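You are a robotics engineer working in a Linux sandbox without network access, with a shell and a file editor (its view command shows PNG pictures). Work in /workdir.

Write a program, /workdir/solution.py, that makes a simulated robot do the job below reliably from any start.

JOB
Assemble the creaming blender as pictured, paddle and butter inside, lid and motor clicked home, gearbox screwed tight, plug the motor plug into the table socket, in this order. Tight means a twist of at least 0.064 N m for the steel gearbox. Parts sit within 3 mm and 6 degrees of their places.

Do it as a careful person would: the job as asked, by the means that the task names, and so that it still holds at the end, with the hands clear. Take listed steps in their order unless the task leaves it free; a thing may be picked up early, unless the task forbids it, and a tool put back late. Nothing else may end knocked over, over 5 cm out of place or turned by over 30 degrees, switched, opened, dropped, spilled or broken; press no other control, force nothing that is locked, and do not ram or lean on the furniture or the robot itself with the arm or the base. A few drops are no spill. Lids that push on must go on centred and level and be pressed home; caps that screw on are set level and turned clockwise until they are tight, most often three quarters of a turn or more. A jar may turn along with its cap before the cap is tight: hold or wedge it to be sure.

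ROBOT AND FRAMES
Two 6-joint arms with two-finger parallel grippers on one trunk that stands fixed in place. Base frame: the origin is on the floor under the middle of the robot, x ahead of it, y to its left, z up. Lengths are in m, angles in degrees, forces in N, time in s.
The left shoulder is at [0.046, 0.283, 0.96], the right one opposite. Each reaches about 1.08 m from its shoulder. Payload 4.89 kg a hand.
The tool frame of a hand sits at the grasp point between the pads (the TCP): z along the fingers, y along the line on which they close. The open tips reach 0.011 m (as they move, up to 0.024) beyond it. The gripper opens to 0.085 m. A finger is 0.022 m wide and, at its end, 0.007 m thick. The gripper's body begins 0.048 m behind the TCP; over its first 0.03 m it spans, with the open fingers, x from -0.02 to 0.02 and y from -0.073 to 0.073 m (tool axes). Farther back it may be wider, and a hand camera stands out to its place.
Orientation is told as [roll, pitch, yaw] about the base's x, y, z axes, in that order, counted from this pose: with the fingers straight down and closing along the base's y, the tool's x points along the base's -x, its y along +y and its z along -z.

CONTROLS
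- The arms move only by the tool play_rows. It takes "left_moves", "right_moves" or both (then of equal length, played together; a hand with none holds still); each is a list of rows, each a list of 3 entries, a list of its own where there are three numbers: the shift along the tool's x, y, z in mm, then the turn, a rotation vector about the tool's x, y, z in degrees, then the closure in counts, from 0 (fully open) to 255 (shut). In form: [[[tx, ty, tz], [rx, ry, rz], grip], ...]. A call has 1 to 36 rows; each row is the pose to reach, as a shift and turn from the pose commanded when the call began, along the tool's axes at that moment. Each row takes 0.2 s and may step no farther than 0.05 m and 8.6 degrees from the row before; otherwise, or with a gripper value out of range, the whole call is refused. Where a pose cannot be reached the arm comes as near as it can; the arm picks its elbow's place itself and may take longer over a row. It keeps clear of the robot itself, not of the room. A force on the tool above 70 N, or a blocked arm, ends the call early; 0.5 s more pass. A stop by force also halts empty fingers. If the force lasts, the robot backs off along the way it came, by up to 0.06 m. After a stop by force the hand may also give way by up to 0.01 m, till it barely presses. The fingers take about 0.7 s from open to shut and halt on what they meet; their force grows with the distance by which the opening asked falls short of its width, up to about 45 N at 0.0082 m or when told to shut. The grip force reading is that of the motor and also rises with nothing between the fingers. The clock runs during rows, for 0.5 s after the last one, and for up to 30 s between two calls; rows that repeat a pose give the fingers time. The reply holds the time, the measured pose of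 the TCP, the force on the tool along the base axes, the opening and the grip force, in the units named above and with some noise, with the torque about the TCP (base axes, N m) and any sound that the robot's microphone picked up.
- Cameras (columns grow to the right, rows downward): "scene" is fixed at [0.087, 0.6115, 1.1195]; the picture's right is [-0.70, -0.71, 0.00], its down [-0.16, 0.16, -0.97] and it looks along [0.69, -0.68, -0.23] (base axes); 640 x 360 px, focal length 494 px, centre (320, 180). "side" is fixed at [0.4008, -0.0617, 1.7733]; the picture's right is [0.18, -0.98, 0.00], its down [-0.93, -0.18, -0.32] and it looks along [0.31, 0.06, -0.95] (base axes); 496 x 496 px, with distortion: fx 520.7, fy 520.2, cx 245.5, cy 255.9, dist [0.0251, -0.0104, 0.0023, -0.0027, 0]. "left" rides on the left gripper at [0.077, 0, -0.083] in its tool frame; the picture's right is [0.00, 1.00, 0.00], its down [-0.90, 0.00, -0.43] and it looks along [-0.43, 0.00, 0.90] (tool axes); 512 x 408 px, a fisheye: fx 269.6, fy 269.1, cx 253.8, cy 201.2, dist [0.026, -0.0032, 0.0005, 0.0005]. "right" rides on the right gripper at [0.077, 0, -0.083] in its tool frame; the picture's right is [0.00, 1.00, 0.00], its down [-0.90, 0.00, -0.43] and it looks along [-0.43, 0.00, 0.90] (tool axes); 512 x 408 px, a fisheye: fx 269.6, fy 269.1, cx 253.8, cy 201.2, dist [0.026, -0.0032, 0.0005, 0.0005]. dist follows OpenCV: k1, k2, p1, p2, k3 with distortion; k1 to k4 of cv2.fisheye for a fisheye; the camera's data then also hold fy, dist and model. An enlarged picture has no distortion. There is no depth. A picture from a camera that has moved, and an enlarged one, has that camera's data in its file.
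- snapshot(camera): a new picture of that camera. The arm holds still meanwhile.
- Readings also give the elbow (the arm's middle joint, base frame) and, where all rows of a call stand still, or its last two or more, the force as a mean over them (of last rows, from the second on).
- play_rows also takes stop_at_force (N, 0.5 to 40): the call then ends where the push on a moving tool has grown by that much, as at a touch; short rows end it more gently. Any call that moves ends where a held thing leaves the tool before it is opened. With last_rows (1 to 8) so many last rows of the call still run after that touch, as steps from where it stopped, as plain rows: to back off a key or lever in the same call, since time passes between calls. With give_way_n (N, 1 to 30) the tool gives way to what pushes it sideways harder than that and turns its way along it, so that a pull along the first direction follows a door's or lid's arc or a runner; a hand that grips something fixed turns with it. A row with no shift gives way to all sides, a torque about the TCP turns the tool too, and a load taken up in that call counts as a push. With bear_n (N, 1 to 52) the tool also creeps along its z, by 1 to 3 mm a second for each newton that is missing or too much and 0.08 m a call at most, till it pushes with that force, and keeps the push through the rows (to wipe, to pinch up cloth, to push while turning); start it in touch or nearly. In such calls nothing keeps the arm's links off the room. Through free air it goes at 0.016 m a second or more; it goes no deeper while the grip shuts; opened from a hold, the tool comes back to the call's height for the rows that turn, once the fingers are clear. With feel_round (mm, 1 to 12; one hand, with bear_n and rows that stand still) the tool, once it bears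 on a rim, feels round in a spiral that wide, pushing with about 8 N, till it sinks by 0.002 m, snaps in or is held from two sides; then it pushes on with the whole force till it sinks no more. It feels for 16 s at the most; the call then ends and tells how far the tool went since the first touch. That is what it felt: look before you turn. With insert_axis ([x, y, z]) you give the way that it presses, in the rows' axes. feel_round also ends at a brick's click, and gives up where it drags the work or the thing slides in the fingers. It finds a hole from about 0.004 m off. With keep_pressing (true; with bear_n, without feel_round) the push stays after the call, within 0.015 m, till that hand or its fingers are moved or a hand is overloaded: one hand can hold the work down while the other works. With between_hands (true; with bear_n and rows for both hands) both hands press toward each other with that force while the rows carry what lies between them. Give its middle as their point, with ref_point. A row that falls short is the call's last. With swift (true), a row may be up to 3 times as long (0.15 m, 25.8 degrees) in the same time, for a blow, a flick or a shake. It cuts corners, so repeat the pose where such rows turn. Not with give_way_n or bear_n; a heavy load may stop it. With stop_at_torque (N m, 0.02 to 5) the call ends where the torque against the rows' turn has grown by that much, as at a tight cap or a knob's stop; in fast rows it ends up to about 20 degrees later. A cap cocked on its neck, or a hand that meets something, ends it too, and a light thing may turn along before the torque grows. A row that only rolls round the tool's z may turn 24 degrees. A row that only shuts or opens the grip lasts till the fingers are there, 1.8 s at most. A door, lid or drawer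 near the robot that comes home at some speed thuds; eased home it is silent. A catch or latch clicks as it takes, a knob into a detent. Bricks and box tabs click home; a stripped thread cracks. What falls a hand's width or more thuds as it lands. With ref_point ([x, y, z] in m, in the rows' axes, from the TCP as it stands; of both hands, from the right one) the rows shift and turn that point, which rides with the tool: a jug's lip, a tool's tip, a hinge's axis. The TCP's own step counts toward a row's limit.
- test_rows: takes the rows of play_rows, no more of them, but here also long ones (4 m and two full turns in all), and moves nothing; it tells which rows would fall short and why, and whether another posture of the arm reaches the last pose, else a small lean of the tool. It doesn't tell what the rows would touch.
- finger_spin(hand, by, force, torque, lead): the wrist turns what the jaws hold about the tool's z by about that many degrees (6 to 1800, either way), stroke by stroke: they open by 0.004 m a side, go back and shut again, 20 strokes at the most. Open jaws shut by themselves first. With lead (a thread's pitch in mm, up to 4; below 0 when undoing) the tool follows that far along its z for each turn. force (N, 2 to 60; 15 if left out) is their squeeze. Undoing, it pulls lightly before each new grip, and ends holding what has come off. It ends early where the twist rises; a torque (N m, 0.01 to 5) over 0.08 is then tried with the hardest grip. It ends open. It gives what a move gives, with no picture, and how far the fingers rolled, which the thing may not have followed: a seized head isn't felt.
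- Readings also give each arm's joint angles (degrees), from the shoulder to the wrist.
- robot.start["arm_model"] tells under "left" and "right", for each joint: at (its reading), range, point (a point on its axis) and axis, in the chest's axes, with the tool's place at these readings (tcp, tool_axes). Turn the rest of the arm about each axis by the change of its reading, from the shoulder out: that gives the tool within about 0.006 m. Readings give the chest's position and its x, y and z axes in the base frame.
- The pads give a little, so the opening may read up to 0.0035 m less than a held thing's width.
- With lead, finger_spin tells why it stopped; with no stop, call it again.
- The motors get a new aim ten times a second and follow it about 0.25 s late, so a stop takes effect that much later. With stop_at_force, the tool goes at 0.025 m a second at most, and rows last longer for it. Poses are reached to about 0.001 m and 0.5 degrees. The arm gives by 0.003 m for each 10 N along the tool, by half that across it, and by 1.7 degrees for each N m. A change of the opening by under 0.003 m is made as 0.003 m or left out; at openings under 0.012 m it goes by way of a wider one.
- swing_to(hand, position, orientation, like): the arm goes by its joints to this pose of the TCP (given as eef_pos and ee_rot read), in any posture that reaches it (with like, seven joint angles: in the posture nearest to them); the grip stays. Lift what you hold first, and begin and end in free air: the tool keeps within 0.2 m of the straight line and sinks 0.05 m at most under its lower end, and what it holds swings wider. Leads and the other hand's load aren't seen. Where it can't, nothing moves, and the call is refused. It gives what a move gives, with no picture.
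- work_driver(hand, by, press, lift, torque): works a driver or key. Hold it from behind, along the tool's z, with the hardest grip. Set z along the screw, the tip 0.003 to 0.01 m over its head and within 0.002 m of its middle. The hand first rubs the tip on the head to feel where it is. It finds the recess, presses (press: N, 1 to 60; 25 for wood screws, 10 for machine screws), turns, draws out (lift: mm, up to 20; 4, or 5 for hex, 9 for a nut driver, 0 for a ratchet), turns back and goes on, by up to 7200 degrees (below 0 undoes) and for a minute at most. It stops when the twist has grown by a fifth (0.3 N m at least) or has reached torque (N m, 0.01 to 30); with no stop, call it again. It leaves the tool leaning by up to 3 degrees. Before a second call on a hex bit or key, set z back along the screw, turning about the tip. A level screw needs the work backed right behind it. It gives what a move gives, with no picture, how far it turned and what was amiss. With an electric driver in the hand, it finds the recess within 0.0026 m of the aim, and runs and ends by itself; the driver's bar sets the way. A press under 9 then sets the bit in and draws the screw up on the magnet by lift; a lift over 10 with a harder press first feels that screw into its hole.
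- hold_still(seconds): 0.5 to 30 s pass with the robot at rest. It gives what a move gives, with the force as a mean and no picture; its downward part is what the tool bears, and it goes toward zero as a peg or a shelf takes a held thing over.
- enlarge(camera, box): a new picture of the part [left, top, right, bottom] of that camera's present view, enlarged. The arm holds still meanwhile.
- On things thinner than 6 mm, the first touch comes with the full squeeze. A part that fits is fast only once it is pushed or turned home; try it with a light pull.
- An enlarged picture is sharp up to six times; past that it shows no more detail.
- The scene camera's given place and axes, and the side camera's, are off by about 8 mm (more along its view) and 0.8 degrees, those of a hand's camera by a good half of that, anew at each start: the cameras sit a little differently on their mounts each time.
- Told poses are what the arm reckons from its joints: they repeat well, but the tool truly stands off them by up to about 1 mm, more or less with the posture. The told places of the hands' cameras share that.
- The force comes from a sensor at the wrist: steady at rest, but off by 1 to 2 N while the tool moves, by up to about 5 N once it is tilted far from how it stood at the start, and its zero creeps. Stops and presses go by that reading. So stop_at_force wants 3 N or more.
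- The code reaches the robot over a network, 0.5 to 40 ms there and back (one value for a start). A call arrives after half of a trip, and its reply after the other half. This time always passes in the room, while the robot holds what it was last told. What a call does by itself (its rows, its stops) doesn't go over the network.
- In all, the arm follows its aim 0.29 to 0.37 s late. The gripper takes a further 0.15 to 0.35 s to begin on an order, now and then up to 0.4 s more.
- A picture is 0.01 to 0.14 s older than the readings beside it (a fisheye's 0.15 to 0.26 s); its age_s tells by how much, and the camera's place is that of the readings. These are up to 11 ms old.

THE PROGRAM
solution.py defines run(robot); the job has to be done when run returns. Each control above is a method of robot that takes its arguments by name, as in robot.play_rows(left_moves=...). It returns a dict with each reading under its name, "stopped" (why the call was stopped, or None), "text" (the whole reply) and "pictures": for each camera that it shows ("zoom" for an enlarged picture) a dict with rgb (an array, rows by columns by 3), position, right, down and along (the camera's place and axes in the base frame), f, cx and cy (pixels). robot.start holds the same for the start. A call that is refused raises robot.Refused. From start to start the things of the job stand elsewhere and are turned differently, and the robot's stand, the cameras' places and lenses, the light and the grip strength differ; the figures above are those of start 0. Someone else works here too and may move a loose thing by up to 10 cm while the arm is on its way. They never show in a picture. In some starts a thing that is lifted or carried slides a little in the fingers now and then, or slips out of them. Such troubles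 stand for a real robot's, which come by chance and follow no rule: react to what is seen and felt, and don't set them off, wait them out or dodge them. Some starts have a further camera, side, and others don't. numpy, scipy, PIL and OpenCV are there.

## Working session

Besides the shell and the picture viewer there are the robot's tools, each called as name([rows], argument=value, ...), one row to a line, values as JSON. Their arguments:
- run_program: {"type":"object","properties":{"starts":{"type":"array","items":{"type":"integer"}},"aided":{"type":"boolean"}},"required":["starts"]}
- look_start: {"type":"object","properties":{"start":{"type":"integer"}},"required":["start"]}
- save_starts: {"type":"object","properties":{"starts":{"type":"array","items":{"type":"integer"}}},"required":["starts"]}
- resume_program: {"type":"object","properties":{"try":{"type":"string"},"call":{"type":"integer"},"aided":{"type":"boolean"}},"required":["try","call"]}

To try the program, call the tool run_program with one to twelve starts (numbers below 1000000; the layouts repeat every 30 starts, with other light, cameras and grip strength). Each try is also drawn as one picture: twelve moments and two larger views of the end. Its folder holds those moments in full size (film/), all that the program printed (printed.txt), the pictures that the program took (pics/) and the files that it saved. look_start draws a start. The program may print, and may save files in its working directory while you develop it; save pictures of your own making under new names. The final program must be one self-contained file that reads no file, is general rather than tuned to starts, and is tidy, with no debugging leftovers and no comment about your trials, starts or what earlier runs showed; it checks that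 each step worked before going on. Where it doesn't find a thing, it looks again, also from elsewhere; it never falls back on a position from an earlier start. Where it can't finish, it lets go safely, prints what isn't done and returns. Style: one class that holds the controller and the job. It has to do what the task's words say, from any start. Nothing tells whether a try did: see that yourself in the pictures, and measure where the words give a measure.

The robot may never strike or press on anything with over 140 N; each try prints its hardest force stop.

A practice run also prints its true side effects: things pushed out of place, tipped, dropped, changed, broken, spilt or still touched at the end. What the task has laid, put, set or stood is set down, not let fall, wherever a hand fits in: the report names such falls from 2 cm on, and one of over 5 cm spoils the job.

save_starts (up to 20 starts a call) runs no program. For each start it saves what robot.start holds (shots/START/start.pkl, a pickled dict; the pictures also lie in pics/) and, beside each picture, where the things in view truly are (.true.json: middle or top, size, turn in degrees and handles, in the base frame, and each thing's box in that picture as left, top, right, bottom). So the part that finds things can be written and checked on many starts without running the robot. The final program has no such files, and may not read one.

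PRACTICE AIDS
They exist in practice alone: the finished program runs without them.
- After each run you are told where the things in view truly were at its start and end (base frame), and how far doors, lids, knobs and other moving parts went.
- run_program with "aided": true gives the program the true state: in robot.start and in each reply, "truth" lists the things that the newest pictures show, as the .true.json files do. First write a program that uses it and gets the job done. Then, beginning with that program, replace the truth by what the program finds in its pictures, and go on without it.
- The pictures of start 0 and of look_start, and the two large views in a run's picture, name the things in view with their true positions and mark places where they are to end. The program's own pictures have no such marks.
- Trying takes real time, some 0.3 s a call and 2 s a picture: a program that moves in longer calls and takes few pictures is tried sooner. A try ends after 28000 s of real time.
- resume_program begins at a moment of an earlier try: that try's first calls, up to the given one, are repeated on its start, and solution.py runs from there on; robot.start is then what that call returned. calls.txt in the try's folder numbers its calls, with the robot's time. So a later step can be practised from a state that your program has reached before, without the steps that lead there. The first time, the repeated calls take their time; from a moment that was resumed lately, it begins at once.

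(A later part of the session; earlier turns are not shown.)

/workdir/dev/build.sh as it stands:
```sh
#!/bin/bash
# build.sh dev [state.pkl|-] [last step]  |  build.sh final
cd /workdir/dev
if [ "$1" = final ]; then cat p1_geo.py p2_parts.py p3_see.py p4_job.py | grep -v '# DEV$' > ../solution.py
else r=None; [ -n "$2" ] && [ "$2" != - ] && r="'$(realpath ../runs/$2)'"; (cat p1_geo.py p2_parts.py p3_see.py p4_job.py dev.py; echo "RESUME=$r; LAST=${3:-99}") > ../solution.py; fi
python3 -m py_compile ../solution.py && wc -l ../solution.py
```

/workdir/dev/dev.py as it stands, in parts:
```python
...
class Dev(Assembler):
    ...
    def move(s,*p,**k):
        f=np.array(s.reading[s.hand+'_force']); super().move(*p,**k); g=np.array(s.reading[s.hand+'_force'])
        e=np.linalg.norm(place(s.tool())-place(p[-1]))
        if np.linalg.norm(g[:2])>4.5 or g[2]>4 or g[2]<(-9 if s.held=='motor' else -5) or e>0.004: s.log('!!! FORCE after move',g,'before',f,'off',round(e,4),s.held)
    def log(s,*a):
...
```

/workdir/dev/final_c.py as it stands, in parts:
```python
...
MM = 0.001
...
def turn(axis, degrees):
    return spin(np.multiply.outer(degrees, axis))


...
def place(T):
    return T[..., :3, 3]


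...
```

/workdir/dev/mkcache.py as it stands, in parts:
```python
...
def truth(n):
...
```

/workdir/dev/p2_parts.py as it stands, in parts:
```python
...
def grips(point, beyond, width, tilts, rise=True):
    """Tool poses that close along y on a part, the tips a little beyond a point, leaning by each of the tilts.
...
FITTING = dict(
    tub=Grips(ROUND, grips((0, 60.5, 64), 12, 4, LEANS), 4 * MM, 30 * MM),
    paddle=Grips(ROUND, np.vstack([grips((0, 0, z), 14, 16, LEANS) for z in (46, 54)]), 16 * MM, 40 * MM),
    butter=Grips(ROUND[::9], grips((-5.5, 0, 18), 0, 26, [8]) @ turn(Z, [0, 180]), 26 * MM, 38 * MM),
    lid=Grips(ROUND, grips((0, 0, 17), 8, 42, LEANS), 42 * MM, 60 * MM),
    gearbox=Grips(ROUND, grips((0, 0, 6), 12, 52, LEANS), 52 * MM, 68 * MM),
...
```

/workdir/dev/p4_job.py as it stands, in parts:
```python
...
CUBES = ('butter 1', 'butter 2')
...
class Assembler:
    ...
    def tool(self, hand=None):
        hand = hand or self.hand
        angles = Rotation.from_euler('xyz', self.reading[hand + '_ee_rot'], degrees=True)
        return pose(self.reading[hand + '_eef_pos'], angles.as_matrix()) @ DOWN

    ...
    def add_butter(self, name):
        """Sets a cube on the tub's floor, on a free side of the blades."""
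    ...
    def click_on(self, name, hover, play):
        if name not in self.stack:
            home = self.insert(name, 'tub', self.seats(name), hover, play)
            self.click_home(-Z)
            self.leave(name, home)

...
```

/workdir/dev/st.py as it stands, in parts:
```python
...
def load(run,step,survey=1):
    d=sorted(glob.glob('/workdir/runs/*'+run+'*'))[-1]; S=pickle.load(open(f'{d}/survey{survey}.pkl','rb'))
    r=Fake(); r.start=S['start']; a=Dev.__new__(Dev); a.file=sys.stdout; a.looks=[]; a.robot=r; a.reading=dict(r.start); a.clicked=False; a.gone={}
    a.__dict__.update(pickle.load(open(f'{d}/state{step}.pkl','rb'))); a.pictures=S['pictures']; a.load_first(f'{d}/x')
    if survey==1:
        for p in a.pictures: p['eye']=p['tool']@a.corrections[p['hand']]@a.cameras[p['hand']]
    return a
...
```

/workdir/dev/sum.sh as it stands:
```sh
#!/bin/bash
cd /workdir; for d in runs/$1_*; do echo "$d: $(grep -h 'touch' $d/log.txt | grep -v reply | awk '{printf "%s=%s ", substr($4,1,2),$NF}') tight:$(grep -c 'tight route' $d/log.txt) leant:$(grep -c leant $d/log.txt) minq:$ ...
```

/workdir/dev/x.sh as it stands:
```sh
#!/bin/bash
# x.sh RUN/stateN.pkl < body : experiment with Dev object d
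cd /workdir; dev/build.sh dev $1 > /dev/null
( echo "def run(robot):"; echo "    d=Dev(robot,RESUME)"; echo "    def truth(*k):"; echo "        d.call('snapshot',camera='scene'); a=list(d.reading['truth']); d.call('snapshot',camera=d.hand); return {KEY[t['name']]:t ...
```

run_program(starts=[2018,3006,3009,3011,3016,3020,3021,3022,3023,3024], aided=true)

```text
start 2018: the program ran to its end; ended at 383 s after 190 calls; force stops 0; side effects: none; picture: runs/061_start2018/film.png
truly, at the start (base frame, m): round creaming tub middle [0.881, 0.01, 0.782], turned 10.0 degrees; creaming paddle middle [0.776, 0.263, 0.786], turned -57.0 degrees; butter cube middle [0.663, 0.235, 0.757], turned -75.0 degrees; butter cube middle [0.673, 0.182, 0.757], turned -84.0 degrees; creaming tub lid middle [0.923, 0.225, 0.757], turned 159.0 degrees; steel gearbox middle [0.686, -0.106, 0.763], turned 86.0 degrees; blender motor middle [0.711, 0.089, 0.766], turned 55.0 degrees; motor plug middle [0.697, -0.18, 0.749], turned -90.0 degrees; table socket middle [0.846, -0.245, 0.784], turned -90.0 degrees; motor cord middle [0.77, -0.123, 0.745]; butter plate middle [0.668, 0.209, 0.744], turned -80.0 degrees; brownie middle [0.73, 0.38, 0.752], turned -96.0 degrees
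truly, at the end (base frame, m): round creaming tub middle [0.86, 0.088, 0.782], turned 17.0 degrees; creaming paddle middle [0.86, 0.087, 0.792], turned -74.0 degrees; butter cube middle [0.887, 0.095, 0.759], turned 16.0 degrees; butter cube middle [0.834, 0.081, 0.759], turned -165.0 degrees; creaming tub lid middle [0.86, 0.088, 0.832], turned 143.0 degrees; steel gearbox middle [0.86, 0.088, 0.852], turned -89.0 degrees; blender motor middle [0.86, 0.088, 0.954], turned -158.0 degrees; motor plug middle [0.827, -0.245, 0.784], turned -90.0 degrees; table socket middle [0.846, -0.245, 0.784], turned -90.0 degrees; pink cake box right front ear middle [0.661, 0.551, 0.741], turned to -0.0 degrees (shut 90.0, open 0.0); brownie middle [0.73, 0.38, 0.752], turned -96.0 degrees; pink cake box right inner wall middle [0.733, 0.474, 0.741], turned to 0.0 degrees (shut 90.0, open 0.0); pink cake box right wall top middle [0.733, 0.505, 0.741], turned to -0.0 degrees (shut 90.0, open 0.0); pink cake box right outer wall middle [0.733, 0.537, 0.741], turned to -0.0 degrees (shut 90.0, open 0.0); butter plate middle [0.668, 0.209, 0.744], turned -80.0 degrees
truly, parts that move: pink cake box right inner wall turns from 90 (shut) to 0 (open) degrees: 0 at the start, 0 to 0 on the way, 0 at the end; pink cake box right wall top turns from 90 (shut) to 0 (open) degrees: -0 at the start, -0 to -0 on the way, -0 at the end; pink cake box right outer wall turns from 90 (shut) to 0 (open) degrees: -0 at the start, -0 to -0 on the way, -0 at the end; pink cake box right front ear turns from 90 (shut) to 0 (open) degrees: -0 at the start, -0 to -0 on the way, -0 at the end; pink cake box right back ear turns from 90 (shut) to 0 (open) degrees: 0 at the start, 0 to 0 on the way,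 0 at the end; pink cake box right lid wing turns from 90 (shut) to 0 (open) degrees: 0 at the start, 0 to 0 on the way, 0 at the end
The blender is assembled and plugged in.

start 3006: the program ran to its end; ended at 346 s after 178 calls; force stops 0; side effects: none; picture: runs/061_start3006/film.png
truly, at the start (base frame, m): round creaming tub middle [0.827, 0.026, 0.782], turned -90.0 degrees; creaming paddle middle [0.632, 0.189, 0.786], turned -59.0 degrees; butter cube middle [0.809, 0.283, 0.757], turned -120.0 degrees; butter cube middle [0.778, 0.239, 0.757], turned -129.0 degrees; creaming tub lid middle [0.962, 0.203, 0.757], turned -93.0 degrees; steel gearbox middle [0.998, 0.006, 0.763], turned 100.0 degrees; blender motor middle [0.642, -0.105, 0.766], turned 108.0 degrees; motor plug middle [0.688, -0.226, 0.749], turned -90.0 degrees; table socket middle [0.846, -0.245, 0.784], turned -90.0 degrees; motor cord middle [0.751, -0.194, 0.747]; brownie middle [0.73, 0.38, 0.752], turned -96.0 degrees; butter plate middle [0.794, 0.261, 0.744], turned -125.0 degrees
truly, at the end (base frame, m): round creaming tub middle [0.826, 0.025, 0.782], turned -91.0 degrees; creaming paddle middle [0.826, 0.025, 0.792], turned -71.0 degrees; butter cube middle [0.801, 0.016, 0.759], turned 110.0 degrees; butter cube middle [0.853, 0.034, 0.759], turned -162.0 degrees; creaming tub lid middle [0.826, 0.025, 0.832], turned -105.0 degrees; steel gearbox middle [0.826, 0.025, 0.852], turned -80.0 degrees; blender motor middle [0.826, 0.025, 0.954], turned 161.0 degrees; motor plug middle [0.827, -0.245, 0.784], turned -90.0 degrees; table socket middle [0.846, -0.245, 0.784], turned -90.0 degrees; pink cake box right front ear middle [0.661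, 0.551, 0.741], turned to -0.0 degrees (shut 90.0, open 0.0); brownie middle [0.73, 0.38, 0.752], turned -96.0 degrees; pink cake box right inner wall middle [0.733, 0.474, 0.741], turned to 0.0 degrees (shut 90.0, open 0.0); pink cake box right wall top middle [0.733, 0.505, 0.741], turned to -0.0 degrees (shut 90.0, open 0.0); pink cake box right outer wall middle [0.733, 0.537, 0.741], turned to -0.0 degrees (shut 90.0, open 0.0)
truly, parts that move: pink cake box right inner wall turns from 90 (shut) to 0 (open) degrees: 0 at the start, 0 to 0 on the way, 0 at the end; pink cake box right wall top turns from 90 (shut) to 0 (open) degrees: -0 at the start, -0 to -0 on the way, -0 at the end; pink cake box right outer wall turns from 90 (shut) to 0 (open) degrees: -0 at the start, -0 to -0 on the way, -0 at the end; pink cake box right front ear turns from 90 (shut) to 0 (open) degrees: -0 at the start, -0 to -0 on the way, -0 at the end; pink cake box right back ear turns from 90 (shut) to 0 (open) degrees: 0 at the start, 0 to 0 on the way, 0 at the end; pink cake box right lid wing turns from 90 (shut) to 0 (open) degrees: 0 at the start, 0 to 0 on the way, 0 at the end
The blender is assembled and plugged in.

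start 3009: the program ran to its end; ended at 430 s after 204 calls; force stops 0; side effects: none; picture: runs/061_start3009/film.png
truly, at the start (base frame, m): round creaming tub middle [0.79, 0.077, 0.782], turned -90.0 degrees; creaming paddle middle [0.939, 0.069, 0.786], turned -106.0 degrees; butter cube middle [0.666, 0.146, 0.757], turned -89.0 degrees; butter cube middle [0.662, 0.093, 0.757], turned -98.0 degrees; creaming tub lid middle [0.925, 0.242, 0.757], turned -93.0 degrees; steel gearbox middle [0.805, -0.085, 0.763], turned -107.0 degrees; blender motor middle [0.678, -0.126, 0.766], turned -37.0 degrees; motor plug middle [0.705, -0.277, 0.749], turned -88.0 degrees; table socket middle [0.846, -0.245, 0.784], turned -90.0 degrees; butter plate middle [0.664, 0.119, 0.744], turned -94.0 degrees; brownie middle [0.73, 0.38, 0.752], turned -96.0 degrees; motor cord middle [0.752, -0.271, 0.751]
truly, at the end (base frame, m): round creaming tub middle [0.791, 0.077, 0.782], turned -93.0 degrees; creaming paddle middle [0.791, 0.077, 0.792], turned -113.0 degrees; butter cube middle [0.765, 0.088, 0.759], turned 68.0 degrees; butter cube middle [0.817, 0.066, 0.759], turned -23.0 degrees; creaming tub lid middle [0.791, 0.077, 0.832], turned -117.0 degrees; steel gearbox middle [0.791, 0.077, 0.852], turned 80.0 degrees; blender motor middle [0.791, 0.077, 0.954], turned -152.0 degrees; motor plug middle [0.827, -0.245, 0.784], turned -90.0 degrees; table socket middle [0.846, -0.245, 0.784], turned -90.0 degrees; pink cake box right front ear middle [0.661, 0.551, 0.741], turned to -0.0 degrees (shut 90.0, open 0.0); brownie middle [0.73, 0.38, 0.752], turned -96.0 degrees; pink cake box right inner wall middle [0.733, 0.474, 0.741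], turned to 0.0 degrees (shut 90.0, open 0.0); pink cake box right wall top middle [0.733, 0.505, 0.741], turned to -0.0 degrees (shut 90.0, open 0.0); pink cake box right outer wall middle [0.733, 0.537, 0.741], turned to -0.0 degrees (shut 90.0, open 0.0)
truly, parts that move: pink cake box right inner wall turns from 90 (shut) to 0 (open) degrees: 0 at the start, 0 to 0 on the way, 0 at the end; pink cake box right wall top turns from 90 (shut) to 0 (open) degrees: -0 at the start, -0 to -0 on the way, -0 at the end; pink cake box right outer wall turns from 90 (shut) to 0 (open) degrees: -0 at the start, -0 to -0 on the way, -0 at the end; pink cake box right front ear turns from 90 (shut) to 0 (open) degrees: -0 at the start, -0 to -0 on the way, -0 at the end; pink cake box right lid wing turns from 90 (shut) to 0 (open) degrees: 0 at the start, 0 to 0 on the way, 0 at the end; pink cake box right back ear turns from 90 (shut) to 0 (open) degrees: 0 at the start, 0 to 0 on the way, 0 at the end
The blender is assembled and plugged in.

start 3011: the program ran to its end; ended at 353 s after 183 calls; force stops 0; side effects: none; picture: runs/061_start3011/film.png
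truly, at the start (base frame, m): round creaming tub middle [0.836, 0.123, 0.782], turned -180.0 degrees; creaming paddle middle [0.89, 0.44, 0.786], turned -178.0 degrees; butter cube middle [0.707, 0.245, 0.757], turned -85.0 degrees; butter cube middle [0.707, 0.191, 0.757], turned -94.0 degrees; creaming tub lid middle [0.939, 0.272, 0.757], turned -88.0 degrees; steel gearbox middle [0.719, 0.102, 0.763], turned -50.0 degrees; blender motor middle [0.936, -0.048, 0.838], turned -83.0 degrees; motor plug middle [0.731, -0.123, 0.749], turned -83.0 degrees; table socket middle [0.846, -0.145, 0.784], turned -90.0 degrees; motor cord middle [0.881, -0.165, 0.792]; butter plate middle [0.707, 0.218, 0.744], turned -90.0 degrees; brownie middle [0.73, 0.48, 0.752], turned -96.0 degrees; motor holder middle [0.936, -0.048, 0.75], turned -83.0 degrees
truly, at the end (base frame, m): round creaming tub middle [0.836, 0.123, 0.782], turned 180.0 degrees; creaming paddle middle [0.836, 0.123, 0.792], turned 160.0 degrees; butter cube middle [0.827, 0.096, 0.759], turned -111.0 degrees; butter cube middle [0.845, 0.149, 0.759], turned 70.0 degrees; creaming tub lid middle [0.836, 0.123, 0.832], turned -100.0 degrees; steel gearbox middle [0.836, 0.123, 0.852], turned 119.0 degrees; blender motor middle [0.836, 0.123, 0.954], turned -73.0 degrees; motor plug middle [0.827, -0.145, 0.784], turned -90.0 degrees; table socket middle [0.846, -0.145, 0.784], turned -90.0 degrees; brownie middle [0.73, 0.48, 0.752], turned -96.0 degrees
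truly, parts that move: pink cake box right inner wall turns from 90 (shut) to 0 (open) degrees: 0 at the start, 0 to 0 on the way, 0 at the end; pink cake box right lid wing turns from 90 (shut) to 0 (open) degrees: 0 at the start, 0 to 0 on the way, 0 at the end; pink cake box right wall top turns from 90 (shut) to 0 (open) degrees: -0 at the start, -0 to -0 on the way, -0 at the end; pink cake box right back ear turns from 90 (shut) to 0 (open) degrees: 0 at the start, 0 to 0 on the way, 0 at the end; pink cake box right outer wall turns from 90 (shut) to 0 (open) degrees: -0 at the start, -0 to -0 on the way, -0 at the end; pink cake box right front ear turns from 90 (shut) to 0 (open) degrees: -0 at the start, -0 to -0 on the way, -0 at the end
The blender is assembled and plugged in.

start 3016: the program ran to its end; ended at 476 s after 225 calls; force stops 0; side effects: none; picture: runs/061_start3016/film.png
truly, at the start (base frame, m): round creaming tub middle [0.81, 0.02, 0.782], turned -90.0 degrees; creaming paddle middle [0.846, 0.209, 0.786], turned -93.0 degrees; butter cube middle [0.67, 0.256, 0.757], turned -66.0 degrees; butter cube middle [0.688, 0.205, 0.757], turned -75.0 degrees; creaming tub lid middle [0.957, 0.194, 0.757], turned -13.0 degrees; steel gearbox middle [0.681, 0.014, 0.763], turned -78.0 degrees; blender motor middle [0.744, -0.133, 0.765], turned -75.0 degrees; motor plug middle [0.749, -0.251, 0.749], turned -111.0 degrees; table socket middle [0.846, -0.245, 0.784], turned -90.0 degrees; butter plate middle [0.679, 0.231, 0.744], turned -71.0 degrees; brownie middle [0.73, 0.38, 0.752], turned -96.0 degrees
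truly, at the end (base frame, m): round creaming tub middle [0.807, 0.017, 0.782], turned -92.0 degrees; creaming paddle middle [0.807, 0.017, 0.792], turned -112.0 degrees; butter cube middle [0.833, 0.007, 0.759], turned -22.0 degrees; butter cube middle [0.781, 0.027, 0.759], turned -22.0 degrees; creaming tub lid middle [0.807, 0.017, 0.832], turned -29.0 degrees; steel gearbox middle [0.807, 0.017, 0.852], turned -163.0 degrees; blender motor middle [0.807, 0.017, 0.954], turned -149.0 degrees; motor plug middle [0.827, -0.245, 0.784], turned -90.0 degrees; table socket middle [0.846, -0.245, 0.784], turned -90.0 degrees; pink cake box right front ear middle [0.661, 0.551, 0.741], turned to -0.0 degrees (shut 90.0, open 0.0); brownie middle [0.73, 0.38, 0.752], turned -96.0 degrees; pink cake box right inner wall middle [0.733, 0.474, 0.741], turned to 0.0 degrees (shut 90.0, open 0.0); pink cake box right wall top middle [0.733, 0.505, 0.741], turned to -0.0 degrees (shut 90.0, open 0.0); butter plate middle [0.679, 0.231, 0.744], turned -71.0 degrees; pink cake box right outer wall middle [0.733, 0.537, 0.741], turned to -0.0 degrees (shut 90.0, open 0.0)
truly, parts that move: pink cake box right inner wall turns from 90 (shut) to 0 (open) degrees: 0 at the start, 0 to 0 on the way, 0 at the end; pink cake box right wall top turns from 90 (shut) to 0 (open) degrees: -0 at the start, -0 to -0 on the way, -0 at the end; pink cake box right outer wall turns from 90 (shut) to 0 (open) degrees: -0 at the start, -0 to -0 on the way, -0 at the end; pink cake box right back ear turns from 90 (shut) to 0 (open) degrees: 0 at the start, 0 to 0 on the way, 0 at the end; pink cake box right front ear turns from 90 (shut) to 0 (open) degrees: -0 at the start, -0 to -0 on the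 way, -0 at the end; pink cake box right lid wing turns from 90 (shut) to 0 (open) degrees: 0 at the start, 0 to 0 on the way, 0 at the end
Could not set the gearbox on: the gearbox slipped out of the fingers.
Could not set the gearbox on: the gearbox slipped out of the fingers.
The blender is assembled and plugged in.

start 3020: the program ran to its end; ended at 525 s after 244 calls; force stops 0; side effects: none; picture: runs/061_start3020/film.png
truly, at the start (base frame, m): round creaming tub middle [0.81, 0.096, 0.782], turned 91.0 degrees; creaming paddle middle [0.957, 0.103, 0.786], turned 144.0 degrees; butter cube middle [0.661, 0.333, 0.757], turned -79.0 degrees; butter cube middle [0.667, 0.28, 0.757], turned -88.0 degrees; creaming tub lid middle [0.883, 0.402, 0.757], turned 179.0 degrees; steel gearbox middle [1.004, -0.024, 0.763], turned 174.0 degrees; blender motor middle [0.821, 0.235, 0.766], turned -136.0 degrees; motor plug middle [0.697, -0.08, 0.749], turned -90.0 degrees; table socket middle [0.846, -0.145, 0.784], turned -90.0 degrees; butter plate middle [0.664, 0.306, 0.744], turned -84.0 degrees; motor cord middle [0.803, -0.008, 0.779]; brownie middle [0.73, 0.48, 0.752], turned -96.0 degrees; pink cake box right inner wall middle [0.733, 0.574, 0.741], turned to 0.0 degrees (shut 90.0, open 0.0); pink cake box right wall top middle [0.733, 0.605, 0.741], turned to -0.0 degrees (shut 90.0, open 0.0)
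truly, at the end (base frame, m): round creaming tub middle [0.81, 0.095, 0.782], turned 92.0 degrees; creaming paddle middle [0.81, 0.095, 0.792], turned 140.0 degrees; butter cube middle [0.792, 0.074, 0.759], turned 140.0 degrees; butter cube middle [0.827, 0.116, 0.759], turned -130.0 degrees; creaming tub lid middle [0.81, 0.095, 0.832], turned 159.0 degrees; steel gearbox middle [0.81, 0.095, 0.852], turned 44.0 degrees; blender motor middle [0.81, 0.095, 0.954], turned 178.0 degrees; motor plug middle [0.827, -0.145, 0.784], turned -90.0 degrees; table socket middle [0.846, -0.145, 0.784], turned -90.0 degrees; butter plate middle [0.664, 0.306, 0.744], turned -84.0 degrees; brownie middle [0.73, 0.48, 0.752], turned -96.0 degrees
truly, parts that move: pink cake box right inner wall turns from 90 (shut) to 0 (open) degrees: 0 at the start, 0 to 0 on the way, 0 at the end; pink cake box right wall top turns from 90 (shut) to 0 (open) degrees: -0 at the start, -0 to -0 on the way, -0 at the end; pink cake box right outer wall turns from 90 (shut) to 0 (open) degrees: -0 at the start, -0 to -0 on the way, -0 at the end; pink cake box right front ear turns from 90 (shut) to 0 (open) degrees: -0 at the start, -0 to -0 on the way, -0 at the end; pink cake box right back ear turns from 90 (shut) to 0 (open) degrees: 0 at the start, 0 to 0 on the way, 0 at the end; pink cake box right lid wing turns from 90 (shut) to 0 (open) degrees: 0 at the start, 0 to 0 on the way, 0 at the end
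The blender is assembled and plugged in.

start 3021: the program ran to its end; ended at 385 s after 189 calls; force stops 0; side effects: none; picture: runs/061_start3021/film.png
truly, at the start (base frame, m): round creaming tub middle [0.932, 0.03, 0.782], turned 14.0 degrees; creaming paddle middle [0.65, 0.054, 0.786], turned -22.0 degrees; butter cube middle [0.66, 0.239, 0.757], turned -99.0 degrees; butter cube middle [0.646, 0.186, 0.757], turned -108.0 degrees; creaming tub lid middle [0.903, 0.194, 0.757], turned -95.0 degrees; steel gearbox middle [0.752, 0.067, 0.763], turned 159.0 degrees; blender motor middle [0.768, -0.117, 0.765], turned -163.0 degrees; motor plug middle [0.757, -0.244, 0.749], turned -90.0 degrees; table socket middle [0.846, -0.245, 0.784], turned -90.0 degrees; butter plate middle [0.653, 0.213, 0.744], turned -104.0 degrees; brownie middle [0.73, 0.38, 0.752], turned -96.0 degrees; pink cake box right inner wall middle [0.733, 0.474, 0.741], turned to 0.0 degrees (shut 90.0, open 0.0); pink cake box right wall top middle [0.733, 0.505, 0.741], turned to -0.0 degrees (shut 90.0, open 0.0)
truly, at the end (base frame, m): round creaming tub middle [0.857, 0.04, 0.782], turned -25.0 degrees; creaming paddle middle [0.858, 0.039, 0.792], turned -19.0 degrees; butter cube middle [0.848, 0.014, 0.759], turned -110.0 degrees; butter cube middle [0.866, 0.065, 0.759], turned -19.0 degrees; creaming tub lid middle [0.857, 0.04, 0.832], turned -84.0 degrees; steel gearbox middle [0.857, 0.04, 0.852], turned -30.0 degrees; blender motor middle [0.857, 0.04, 0.954], turned -139.0 degrees; motor plug middle [0.827, -0.245, 0.784], turned -90.0 degrees; table socket middle [0.846, -0.245, 0.784], turned -90.0 degrees; pink cake box right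 front ear middle [0.661, 0.551, 0.741], turned to -0.0 degrees (shut 90.0, open 0.0); brownie middle [0.73, 0.38, 0.752], turned -96.0 degrees; pink cake box right inner wall middle [0.733, 0.474, 0.741], turned to 0.0 degrees (shut 90.0, open 0.0); butter plate middle [0.653, 0.213, 0.744], turned -104.0 degrees; pink cake box right wall top middle [0.733, 0.505, 0.741], turned to -0.0 degrees (shut 90.0, open 0.0); pink cake box right outer wall middle [0.733, 0.537, 0.741], turned to -0.0 degrees (shut 90.0, open 0.0)
truly, parts that move: pink cake box right inner wall turns from 90 (shut) to 0 (open) degrees: 0 at the start, 0 to 0 on the way, 0 at the end; pink cake box right wall top turns from 90 (shut) to 0 (open) degrees: -0 at the start, -0 to -0 on the way, -0 at the end; pink cake box right outer wall turns from 90 (shut) to 0 (open) degrees: -0 at the start, -0 to -0 on the way, -0 at the end; pink cake box right front ear turns from 90 (shut) to 0 (open) degrees: -0 at the start, -0 to -0 on the way, -0 at the end; pink cake box right back ear turns from 90 (shut) to 0 (open) degrees: 0 at the start, 0 to 0 on the way, 0 at the end; pink cake box right lid wing turns from 90 (shut) to 0 (open) degrees: 0 at the start, 0 to 0 on the way, 0 at the end
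The blender is assembled and plugged in.

start 3022: the program ran to its end; ended at 361 s after 179 calls; force stops 0; side effects: none; picture: runs/061_start3022/film.png
truly, at the start (base frame, m): round creaming tub middle [0.816, 0.028, 0.782], turned -87.0 degrees; creaming paddle middle [0.806, 0.231, 0.786], turned -53.0 degrees; butter cube middle [0.674, 0.262, 0.757], turned -82.0 degrees; butter cube middle [0.677, 0.208, 0.757], turned -91.0 degrees; creaming tub lid middle [0.949, 0.223, 0.757], turned -73.0 degrees; steel gearbox middle [0.671, 0.031, 0.763], turned -107.0 degrees; blender motor middle [1.003, -0.017, 0.766], turned 169.0 degrees; motor plug middle [0.711, -0.188, 0.749], turned -86.0 degrees; table socket middle [0.846, -0.245, 0.784], turned -90.0 degrees; brownie middle [0.73, 0.38, 0.752], turned -96.0 degrees; butter plate middle [0.675, 0.235, 0.744], turned -87.0 degrees; motor cord middle [0.851, -0.235, 0.751]; pink cake box right inner wall middle [0.733, 0.474, 0.741], turned to 0.0 degrees (shut 90.0, open 0.0); pink cake box right wall top middle [0.733, 0.505, 0.741], turned to -0.0 degrees (shut 90.0, open 0.0); pink cake box right front ear middle [0.661, 0.551, 0.741], turned to -0.0 degrees (shut 90.0, open 0.0); pink cake box right outer wall middle [0.733, 0.537, 0.741], turned to -0.0 degrees (shut 90.0, open 0.0)
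truly, at the end (base frame, m): round creaming tub middle [0.817, 0.028, 0.782], turned -87.0 degrees; creaming paddle middle [0.817, 0.028, 0.792], turned -70.0 degrees; butter cube middle [0.843, 0.038, 0.759], turned 20.0 degrees; butter cube middle [0.792, 0.019, 0.759], turned 110.0 degrees; creaming tub lid middle [0.817, 0.028, 0.832], turned -83.0 degrees; steel gearbox middle [0.817, 0.028, 0.852], turned 75.0 degrees; blender motor middle [0.817, 0.028, 0.954], turned -141.0 degrees; motor plug middle [0.827, -0.245, 0.784], turned -90.0 degrees; table socket middle [0.846, -0.245, 0.784], turned -90.0 degrees; pink cake box right front ear middle [0.661, 0.551, 0.741], turned to -0.0 degrees (shut 90.0, open 0.0); brownie middle [0.73, 0.38, 0.752], turned -96.0 degrees; pink cake box right inner wall middle [0.733, 0.474, 0.741], turned to 0.0 degrees (shut 90.0, open 0.0); butter plate middle [0.675, 0.235, 0.744], turned -87.0 degrees; pink cake box right wall top middle [0.733, 0.505, 0.741], turned to -0.0 degrees (shut 90.0, open 0.0); pink cake box right outer wall middle [0.733, 0.537, 0.741], turned to -0.0 degrees (shut 90.0, open 0.0)
truly, parts that move: pink cake box right inner wall turns from 90 (shut) to 0 (open) degrees: 0 at the start, 0 to 0 on the way, 0 at the end; pink cake box right wall top turns from 90 (shut) to 0 (open) degrees: -0 at the start, -0 to -0 on the way, -0 at the end; pink cake box right front ear turns from 90 (shut) to 0 (open) degrees: -0 at the start, -0 to -0 on the way, -0 at the end; pink cake box right outer wall turns from 90 (shut) to 0 (open) degrees: -0 at the start, -0 to -0 on the way, -0 at the end; pink cake box right back ear turns from 90 (shut) to 0 (open) degrees: 0 at the start, 0 to 0 on the way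, 0 at the end; pink cake box right lid wing turns from 90 (shut) to 0 (open) degrees: 0 at the start, 0 to 0 on the way, 0 at the end
The blender is assembled and plugged in.

start 3023: the program ran to its end; ended at 370 s after 184 calls; force stops 0; side effects: none; picture: runs/061_start3023/film.png
truly, at the start (base frame, m): round creaming tub middle [0.696, 0.023, 0.782], turned 111.0 degrees; creaming paddle middle [0.883, 0.303, 0.786], turned 53.0 degrees; butter cube middle [0.669, 0.255, 0.757], turned -95.0 degrees; butter cube middle [0.66, 0.202, 0.757], turned -104.0 degrees; creaming tub lid middle [0.901, 0.15, 0.757], turned -169.0 degrees; steel gearbox middle [0.768, -0.135, 0.763], turned -96.0 degrees; blender motor middle [0.935, 0.016, 0.767], turned 39.0 degrees; motor plug middle [0.695, -0.158, 0.749], turned -93.0 degrees; table socket middle [0.846, -0.245, 0.784], turned -90.0 degrees; brownie middle [0.73, 0.38, 0.752], turned -96.0 degrees; butter plate middle [0.665, 0.228, 0.744], turned -100.0 degrees; pink cake box right inner wall middle [0.733, 0.474, 0.741], turned to 0.0 degrees (shut 90.0, open 0.0); pink cake box right wall top middle [0.733, 0.505, 0.741], turned to -0.0 degrees (shut 90.0, open 0.0); pink cake box right front ear middle [0.661, 0.551, 0.741], turned to -0.0 degrees (shut 90.0, open 0.0); pink cake box right outer wall middle [0.733, 0.537, 0.741], turned to -0.0 degrees (shut 90.0, open 0.0)
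truly, at the end (base frame, m): round creaming tub middle [0.694, 0.024, 0.782], turned 108.0 degrees; creaming paddle middle [0.694, 0.024, 0.792], turned 27.0 degrees; butter cube middle [0.708, 0.001, 0.759], turned -63.0 degrees; butter cube middle [0.682, 0.048, 0.759], turned 27.0 degrees; creaming tub lid middle [0.694, 0.024, 0.832], turned 157.0 degrees; steel gearbox middle [0.694, 0.024, 0.852], turned 90.0 degrees; blender motor middle [0.694, 0.024, 0.954], turned -69.0 degrees; motor plug middle [0.827, -0.245, 0.784], turned -90.0 degrees; table socket middle [0.846, -0.245, 0.784], turned -90.0 degrees; pink cake box right front ear middle [0.661, 0.551, 0.741], turned to -0.0 degrees (shut 90.0, open 0.0); brownie middle [0.73, 0.38, 0.752], turned -96.0 degrees; pink cake box right inner wall middle [0.733, 0.474, 0.741], turned to 0.0 degrees (shut 90.0, open 0.0); butter plate middle [0.665, 0.228, 0.744], turned -100.0 degrees; pink cake box right wall top middle [0.733, 0.505, 0.741], turned to -0.0 degrees (shut 90.0, open 0.0); pink cake box right outer wall middle [0.733, 0.537, 0.741], turned to -0.0 degrees (shut 90.0, open 0.0)
truly, parts that move: pink cake box right inner wall turns from 90 (shut) to 0 (open) degrees: 0 at the start, 0 to 0 on the way, 0 at the end; pink cake box right wall top turns from 90 (shut) to 0 (open) degrees: -0 at the start, -0 to -0 on the way, -0 at the end; pink cake box right front ear turns from 90 (shut) to 0 (open) degrees: -0 at the start, -0 to -0 on the way, -0 at the end; pink cake box right outer wall turns from 90 (shut) to 0 (open) degrees: -0 at the start, -0 to -0 on the way, -0 at the end; pink cake box right lid wing turns from 90 (shut) to 0 (open) degrees: 0 at the start, 0 to 0 on the way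, 0 at the end; pink cake box right back ear turns from 90 (shut) to 0 (open) degrees: 0 at the start, 0 to 0 on the way, 0 at the end
The blender is assembled and plugged in.

start 3024: the program ran to its end; ended at 356 s after 173 calls; force stops 0; side effects: none; picture: runs/061_start3024/film.png
truly, at the start (base frame, m): round creaming tub middle [0.801, 0.055, 0.782], turned 54.0 degrees; creaming paddle middle [0.963, 0.211, 0.786], turned 65.0 degrees; butter cube middle [0.897, 0.312, 0.757], turned -108.0 degrees; butter cube middle [0.876, 0.262, 0.757], turned -117.0 degrees; creaming tub lid middle [1.004, 0.083, 0.757], turned 139.0 degrees; steel gearbox middle [0.687, -0.019, 0.763], turned -114.0 degrees; blender motor middle [0.883, -0.115, 0.766], turned 96.0 degrees; motor plug middle [0.579, 0.014, 0.749], turned -134.0 degrees; table socket middle [0.637, -0.135, 0.784], turned -135.0 degrees; motor cord middle [0.691, -0.123, 0.752]
truly, at the end (base frame, m): round creaming tub middle [0.801, 0.056, 0.782], turned 55.0 degrees; creaming paddle middle [0.801, 0.056, 0.792], turned 51.0 degrees; butter cube middle [0.779, 0.074, 0.759], turned 51.0 degrees; butter cube middle [0.822, 0.037, 0.759], turned 140.0 degrees; creaming tub lid middle [0.801, 0.056, 0.832], turned 140.0 degrees; steel gearbox middle [0.801, 0.056, 0.852], turned 76.0 degrees; blender motor middle [0.801, 0.056, 0.954], turned 174.0 degrees; motor plug middle [0.624, -0.122, 0.784], turned -135.0 degrees; table socket middle [0.637, -0.135, 0.784], turned -135.0 degrees
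truly, parts that move: pink cake box right inner wall turns from 90 (shut) to 0 (open) degrees: 0 at the start, 0 to 0 on the way, 0 at the end; pink cake box right wall top turns from 90 (shut) to 0 (open) degrees: -0 at the start, -0 to -0 on the way, -0 at the end; pink cake box right outer wall turns from 90 (shut) to 0 (open) degrees: -0 at the start, -0 to -0 on the way, -0 at the end; pink cake box right back ear turns from 90 (shut) to 0 (open) degrees: 0 at the start, 0 to 0 on the way, 0 at the end; pink cake box right lid wing turns from 90 (shut) to 0 (open) degrees: 0 at the start, 0 to 0 on the way, 0 at the end; pink cake box right front ear turns from 90 (shut) to 0 (open) degrees: -0 at the start, -0 to -0 on the way, -0 at the end
The blender is assembled and plugged in.
```

```bash
cd /workdir; dev/sum.sh 061; grep -h 'grasp butter\|measure butter.*' runs/061_*/log.txt | grep -c .; grep -h 'grip butter' runs/061_*/log.txt | cut -c1-120
```

```text
runs/061_start2018: pa=-0.4 bu=3.0 bu=2.3 li=0.3 ge=4.1 mo=1.2 pl=13.2  tight:0 leant:0 minq:0.42 0.48 
#111 225s !!! FORCE after move [-0.6 -0.1 -0.3] before [-0.3  0.3  0.5] off 0.0147 None
#159 331s !!! FORCE after move [-3.8  1.   1.7] before [-3.7  0.8  1.7] off 0.0101 None
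#185 375s !!! FORCE after move [ 0.1  1.  -1.4] before [-0.7  0.6 -0.8] off 0.0092 None
runs/061_start3006: pa=-0.6 bu=3.4 bu=2.9 li=1.1 ge=2.6 mo=0.5 pl=13.2  tight:0 leant:0 minq:0.54 0.54 
#98 189s !!! FORCE after move [-0.7  0.2 -0.9] before [-0.6  0.4  0.3] off 0.0146 None
#147 292s !!! FORCE after move [-0.7  1.5 -0.4] before [-0.4  1.6 -0.8] off 0.0108 None
#173 338s !!! FORCE after move [-0.3  0.8  1.5] before [-1.2  1.9  1.4] off 0.009 None
runs/061_start3009: pa=-0.7 bu=3.1 bu=3.2 li=1.7 ge=4.3 mo=0.9 pl=13.6  tight:0 leant:0 minq:0.48 0.52 
#124 272s !!! FORCE after move [ 0.2 -0.2 -0.1] before [-0.1  0.1  1.1] off 0.0128 None
#174 377s !!! FORCE after move [ 0.8 -1.7 -3. ] before [ 0.5 -1.8 -2.5] off 0.0129 None
#199 422s !!! FORCE after move [-1.4  0.  -0.7] before [-1.4  0.2 -0.6] off 0.0088 None
runs/061_start3011: pa=-0.2 bu=3.6 bu=2.9 li=1.2 ge=4.3 mo=0.4 pl=13.7  tight:0 leant:0 minq:0.42 0.51 
#103 202s !!! FORCE after move [ 0.4  0.4 -0.5] before [-0.1  0.3  0.9] off 0.0144 None
#152 300s !!! FORCE after move [ 1.2 -0.3 -0.1] before [ 0.7 -0.4  0. ] off 0.0116 None
#178 345s !!! FORCE after move [-0.2 -1.   1.2] before [-1.1 -0.9  1.5] off 0.0088 None
runs/061_start3016: pa=-0.6 bu=3.3 bu=3.4 li=0.8 ge=3.7 mo=1.1 pl=13.6  tight:0 leant:0 minq:0.51 0.52 
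#100 201s !!! FORCE after move [ 0.4 -0.1  0.1] before [ 0.2 -0.3  0.9] off 0.0131 None
#108 215s    DROP gearbox [0.679 0.014 0.816]
#108 215s !!! RuntimeError('the gearbox slipped out of the fingers')
#133 280s    DROP gearbox [0.683 0.02  0.816]
#133 280s !!! RuntimeError('the gearbox slipped out of the fingers')
#200 435s !!! FORCE after move [ 0.4 -1.5 -2.6] before [ 0.8 -1.2 -2.8] off 0.012 None
#220 469s !!! FORCE after move [-0.6 -0.2 -1.6] before [-0.1  0.  -1.1] off 0.0099 None
runs/061_start3020: pa=-0.1 bu=3.4 bu=3.0 li=0.6 ge=4.4 mo=10.9 mo=2.1 pl=12.5  tight:0 leant:0 minq:0.50 0.52 
#130 273s !!! FORCE after move [ 0.2 -0.3 -0.9] before [ 0.3  0.  -0.3] off 0.0139 None
#214 478s !!! FORCE after move [ 0.5  2.  -1.5] before [ 0.6  1.9 -2. ] off 0.012 None
#239 517s !!! FORCE after move [0.4 0.2 0.3] before [0.6 0.8 0.2] off 0.0093 None
runs/061_start3021: pa=-0.0 bu=3.2 bu=2.4 li=2.3 ge=4.0 mo=1.4 pl=13.6  tight:0 leant:0 minq:0.41 0.50 
#111 226s !!! FORCE after move [-0.7 -0.1 -0.1] before [-1.6 -0.6 -0.5] off 0.0155 None
#160 333s !!! FORCE after move [-0.7 -1.4  2.8] before [-1.5 -1.9  2.9] off 0.0092 None
runs/061_start3022: pa=-0.4 bu=3.1 bu=2.9 li=0.7 ge=3.5 mo=1.0 pl=13.5  tight:0 leant:0 minq:0.51 0.51 
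#100 198s !!! FORCE after move [-0.3 -0.5 -0.3] before [-0.4 -0.6  0.1] off 0.0151 None
#149 304s !!! FORCE after move [-1.1  1.5  2.7] before [-1.1  1.4  2.8] off 0.0104 None
#174 353s !!! FORCE after move [-0.8 -0.2  0.8] before [-1.8 -0.2  0.8] off 0.0086 None
runs/061_start3023: pa=-1.1 bu=2.9 bu=2.4 li=1.0 ge=4.8 mo=2.0 pl=13.7  tight:0 leant:0 minq:0.48 0.48 
#98 190s !!! FORCE after move [-0.3 -0.4 -0.3] before [-0.1 -0.6  0.3] off 0.0121 None
#153 314s !!! FORCE after move [-1.5 -1.8 -0.1] before [-1.3 -2.1 -0.1] off 0.0104 None
#179 362s !!! FORCE after move [0.2 0.3 0.9] before [0.1 0.3 0.9] off 0.0088 None
runs/061_start3024: pa=-1.2 bu=3.4 bu=2.9 li=1.8 ge=3.9 mo=0.7 pl=12.6  tight:0 leant:0 minq:0.50 0.53 
#98 203s !!! FORCE after move [ 3.4 -0.7 -2. ] before [ 3.3 -0.1 -1.9] off 0.0154 None
#148 309s !!! FORCE after move [-2.7  1.4  0.2] before [-3.2  1.6  0.2] off 0.009 None
#168 347s !!! FORCE after move [ 2.  -0.1 -0.9] before [ 2.   0.3 -0.9] off 0.0069 None
60
#53 115s grip butter 1 1.76 ('left', array([  1.,  33., 105., 140.,  82., -74.]), 8)
#73 151s grip butter 2 2.22 ('left', array([  6.,  36.,  99., 137.,  82., -78.]), 8)
#40 85s grip butter 1 1.76 ('left', array([  7.,  45.,  82., 132.,  97.,  59.]), 8)
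#60 118s grip butter 2 1.73 ('left', array([ -1.,  46.,  83., 135.,  86., -32.]), 8)
#40 90s grip butter 1 2.49 ('left', array([ 14.,  39.,  93., 133.,  82., -84.]), 8)
#60 124s grip butter 2 2.08 ('right', array([ 35.,  54.,  65., 126.,  94.,  33.]), 8)
#40 87s grip butter 1 1.76 ('left', array([ -0.,  38.,  96., 135.,  82., -85.]), 8)
#60 121s grip butter 2 1.67 ('left', array([  4.,  39.,  92., 132.,  82., -90.]), 8)
#40 87s grip butter 1 1.76 ('left', array([ -1.,  33., 106., 142.,  83., -66.]), 8)
#60 121s grip butter 2 2.02 ('right', array([ 34.,  64.,  44., 111.,  82., -71.]), 8)
#72 167s grip butter 1 1.77 ('left', array([  5.,  35., 100., 134.,  98.,  98.]), 8)
#92 201s grip butter 2 1.63 ('left', array([ -4.,  31., 112., 151.,  91.,   8.]), 8)
#53 116s grip butter 1 1.84 ('left', array([  0.,  34., 103., 136.,  82., -97.]), 8)
#73 152s grip butter 2 1.71 ('left', array([  9.,  33., 109., 149.,  89.,  -7.]), 8)
#40 86s grip butter 1 1.77 ('left', array([ -2.,  34., 103., 138.,  82., -84.]), 8)
#62 124s grip butter 2 1.72 ('left', array([  8.,  35., 105., 147.,  91.,   6.]), 8)
#40 87s grip butter 1 1.77 ('left', array([ -1.,  34., 102., 135.,  82., -96.]), 8)
#60 120s grip butter 2 1.73 ('left', array([  7.,  33., 107., 148.,  89.,  -6.]), 8)
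#40 90s grip butter 1 1.73 ('left', array([  4.,  57.,  59., 119.,  97.,  67.]), 8)
#60 127s grip butter 2 1.76 ('left', array([ -3.,  55.,  64., 126.,  87., -23.]), 8)
```

```bash
cd /workdir; python3 -c "
import pickle
s=pickle.load(open('/workdir/runs/061_start3022/state5.pkl','rb')); print(s['calls'])"
dev/x.sh 061_start3022/state5.pkl <<'E'
old=d.call
def call(c,**k):
    r=old(c,**k)
    if c=='play_rows': d.log('  pose',np.round(place(d.tool()),4),d.reading[d.hand+'_force'],d.reading[d.hand+'_width'],'last row',np.round(k[d.hand+'_moves'][-1][0],1) if d.hand+'_moves' in k else None,[x for x in k if 'moves' not in x], r['text'][:0])
    if 'bear_n' in k: d.log(r['text'][-500:])
    return r
d.call=call
d.click_on('lid', 0.035, 4 * MM)
print('\n'*3)
E
```

```text
82
```

resume_program(try="061_start3022", call=82, aided=true)

```text
start 3022: the program ran to its end; ended at 199 s after 20 calls; force stops 0; side effects: none; picture: runs/062_start3022/film.png
truly, at the start (base frame, m): round creaming tub middle [0.816, 0.028, 0.782], turned -87.0 degrees; creaming paddle middle [0.806, 0.231, 0.786], turned -53.0 degrees; butter cube middle [0.674, 0.262, 0.757], turned -82.0 degrees; butter cube middle [0.677, 0.208, 0.757], turned -91.0 degrees; creaming tub lid middle [0.949, 0.223, 0.757], turned -73.0 degrees; steel gearbox middle [0.671, 0.031, 0.763], turned -107.0 degrees; blender motor middle [1.003, -0.017, 0.766], turned 169.0 degrees; motor plug middle [0.711, -0.188, 0.749], turned -86.0 degrees; table socket middle [0.846, -0.245, 0.784], turned -90.0 degrees; brownie middle [0.73, 0.38, 0.752], turned -96.0 degrees; butter plate middle [0.675, 0.235, 0.744], turned -87.0 degrees; motor cord middle [0.851, -0.235, 0.751]; pink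 cake box right inner wall middle [0.733, 0.474, 0.741], turned to 0.0 degrees (shut 90.0, open 0.0); pink cake box right wall top middle [0.733, 0.505, 0.741], turned to -0.0 degrees (shut 90.0, open 0.0); pink cake box right front ear middle [0.661, 0.551, 0.741], turned to -0.0 degrees (shut 90.0, open 0.0); pink cake box right outer wall middle [0.733, 0.537, 0.741], turned to -0.0 degrees (shut 90.0, open 0.0)
truly, at the end (base frame, m): round creaming tub middle [0.817, 0.028, 0.782], turned -87.0 degrees; creaming paddle middle [0.817, 0.028, 0.792], turned -70.0 degrees; butter cube middle [0.842, 0.038, 0.759], turned 20.0 degrees; butter cube middle [0.792, 0.02, 0.759], turned 110.0 degrees; creaming tub lid middle [0.817, 0.028, 0.832], turned -83.0 degrees; steel gearbox middle [0.671, 0.031, 0.763], turned -107.0 degrees; blender motor middle [1.003, -0.017, 0.766], turned 169.0 degrees; motor plug middle [0.711, -0.188, 0.749], turned -86.0 degrees; table socket middle [0.846, -0.245, 0.784], turned -90.0 degrees; motor holder middle [0.91, -0.13, 0.75], turned -90.0 degrees; butter plate middle [0.675, 0.235, 0.744], turned -87.0 degrees; motor cord middle [0.851, -0.235, 0.751]; creaming blender leaflet middle [1.159, 0.04, 0.873], turned -90.0 degrees; brownie middle [0.73, 0.38, 0.752], turned -96.0 degrees
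truly, parts that move: pink cake box right inner wall turns from 90 (shut) to 0 (open) degrees: 0 at the start, 0 to 0 on the way, 0 at the end; pink cake box right wall top turns from 90 (shut) to 0 (open) degrees: -0 at the start, -0 to -0 on the way, -0 at the end; pink cake box right front ear turns from 90 (shut) to 0 (open) degrees: -0 at the start, -0 to -0 on the way, -0 at the end; pink cake box right outer wall turns from 90 (shut) to 0 (open) degrees: -0 at the start, -0 to -0 on the way, -0 at the end; pink cake box right back ear turns from 90 (shut) to 0 (open) degrees: 0 at the start, 0 to 0 on the way, 0 at the end; pink cake box right lid wing turns from 90 (shut) to 0 (open) degrees: 0 at the start, 0 to 0 on the way, 0 at the end
```

```bash
cd /workdir; cut -c1-220 $(ls -d runs/* | tail -1)/log.txt | tail -32
```

```text
#89 180s   pose [0.8524 0.0153 0.9646] [0.0, -0.2, -0.5] 0.042 last row [  33.6 -220.5 -143.8] [] 
#90 180s held lid q 0.70 moved [0.5 0.1 0.8] [0.1 0.7 0. ] ERR [ 1.3 -0.2 -0.9] tilt 1.2/1
#91 182s   pose [0.8531 0.0163 0.9317] [0.0, -0.5, -0.7] 0.042 last row [ 5.3  0.7 32.7] [] 
#92 182s measure tub q 0.91 moved [-0.6 -0.9 -0.7] [-0. -0. -0.] ERR [ 1.  -0.  -0.1] tilt 0.0/0
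#93 184s   pose [0.8145 0.029  0.8909] [0.0, -0.6, -0.8] 0.042 last row [47.4 -1.4 32.6] [] 
#94 184s held lid q 0.70 moved [-0.  -0.3  0.2] [-0.2  0.1  0.1] ERR [ 1.8  0.  -0.8] tilt 0.3/0
#95 186s   pose [0.8144 0.0289 0.8909] [0.3, -0.3, -0.5] 0.042 last row [-0.2  0.2 -0.1] [] 
#96 187s   pose [0.8146 0.0291 0.8848] [-0.2, -0.2, -0.6] 0.042 last row [1.1 0.  5.8] ['stop_at_force'] 
#97 191s    reply ["stopped in row 17 (left hand): the force on the tool changed by as much as was asked; the commanded pose now lies on the row's line, as far along as the tool go"] [0.1, -0.5, 0.7]
#97 191s   pose [0.815  0.0285 0.8569] [0.1, -0.5, 0.7] 0.042 last row [ 6.5  0.2 35.2] ['stop_at_force'] 
#97 191s touch lid 0.9
#98 194s    reply ['heard: snap'] [-5.3, 2.2, 24.7]
#98 194s   pose [0.8154 0.0285 0.8548] [-5.3, 2.2, 24.7] 0.042 last row [-0. -0.  0.] ['bear_n', 'insert_axis'] 
#98 194s pos: [0.469, -0.4196, 1.0799]
right_ee_rot: [0.0, -0.2, 0.2]
right_force: [-1.0, 0.1, 0.0]
right_mean force: [-0.88, -0.09, 0.12]
right_wrist_torque: [0.0, -0.14, 0.01]
right_width: 0.0853
right_grip_force: 0.1
right_joint angles: [-19.0, -13.9, 0.0, 111.4, 97.7, 90.0, -19.3]
right_elbow: [-0.034, -0.38, 1.373]
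left joints allow a turn about the tool's z of: [170.0, -170.0]
chest position: [-0.0007, -0.0002, 0.96]
chest axes: [[1.0, 0.0, 0.0008], [0.0, 1.0, 0.0], [-0.0008, 0.0, 1.0]]
heard: snap
#98 194s press 26 True
#99 196s   pose [0.8154 0.0285 0.8549] [-0.1, -0.3, -0.5] 0.0601 last row [-0.  0.  0.] [] 
#100 198s   pose [0.8066 0.0318 0.8885] [-0.1, -0.4, -0.2] 0.0601 last row [ -0.  -0. -50.] [] 
#100 198s !!! FORCE after move [-0.1 -0.4 -0.2] before [-0.1 -0.3 -0.5] off 0.0154 None
#101 199s   pose [0.8063 0.0319 0.9287] [-0.2, -0.2, -0.4] 0.0601 last row [ -7.5  -0.1 -39.3] [] 
#102 199s measure lid q 0.58 moved [ 0.3 -0.3 -0.3] [0. 0. 0.] ERR [ 0.4 -0.3 -0.9] tilt 0.0/0
```

```bash
cd /workdir; sed -i 's/or e>0.004:/or e>0.018:/' dev/dev.py; python3 -c "
import pickle
s=pickle.load(open('/workdir/runs/061_start3016/state3.pkl','rb')); print(s['calls'])"
dev/x.sh 061_start3016/state3.pkl <<'E'
FITTING['butter']=FITTING['butter']._replace(holds=grips((-5.5,0,18),0,26,[1])@turn(Z,[0,180]))
old=d.call
def call(c,**k):
    r=old(c,**k)
    if c=='play_rows' and d.tool()[2,3]<0.81: d.log('  pose',np.round(place(d.tool()),4),d.reading[d.hand+'_force'],d.reading[d.hand+'_width'],d.reading[d.hand+'_grip_force'])
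    return r
d.call=call
for n in CUBES:
    d.add_butter(n); d.log({k:v['centre'] for k,v in truth('tub','paddle').items()})
print('\n'*3)
E
```

```text
40
```

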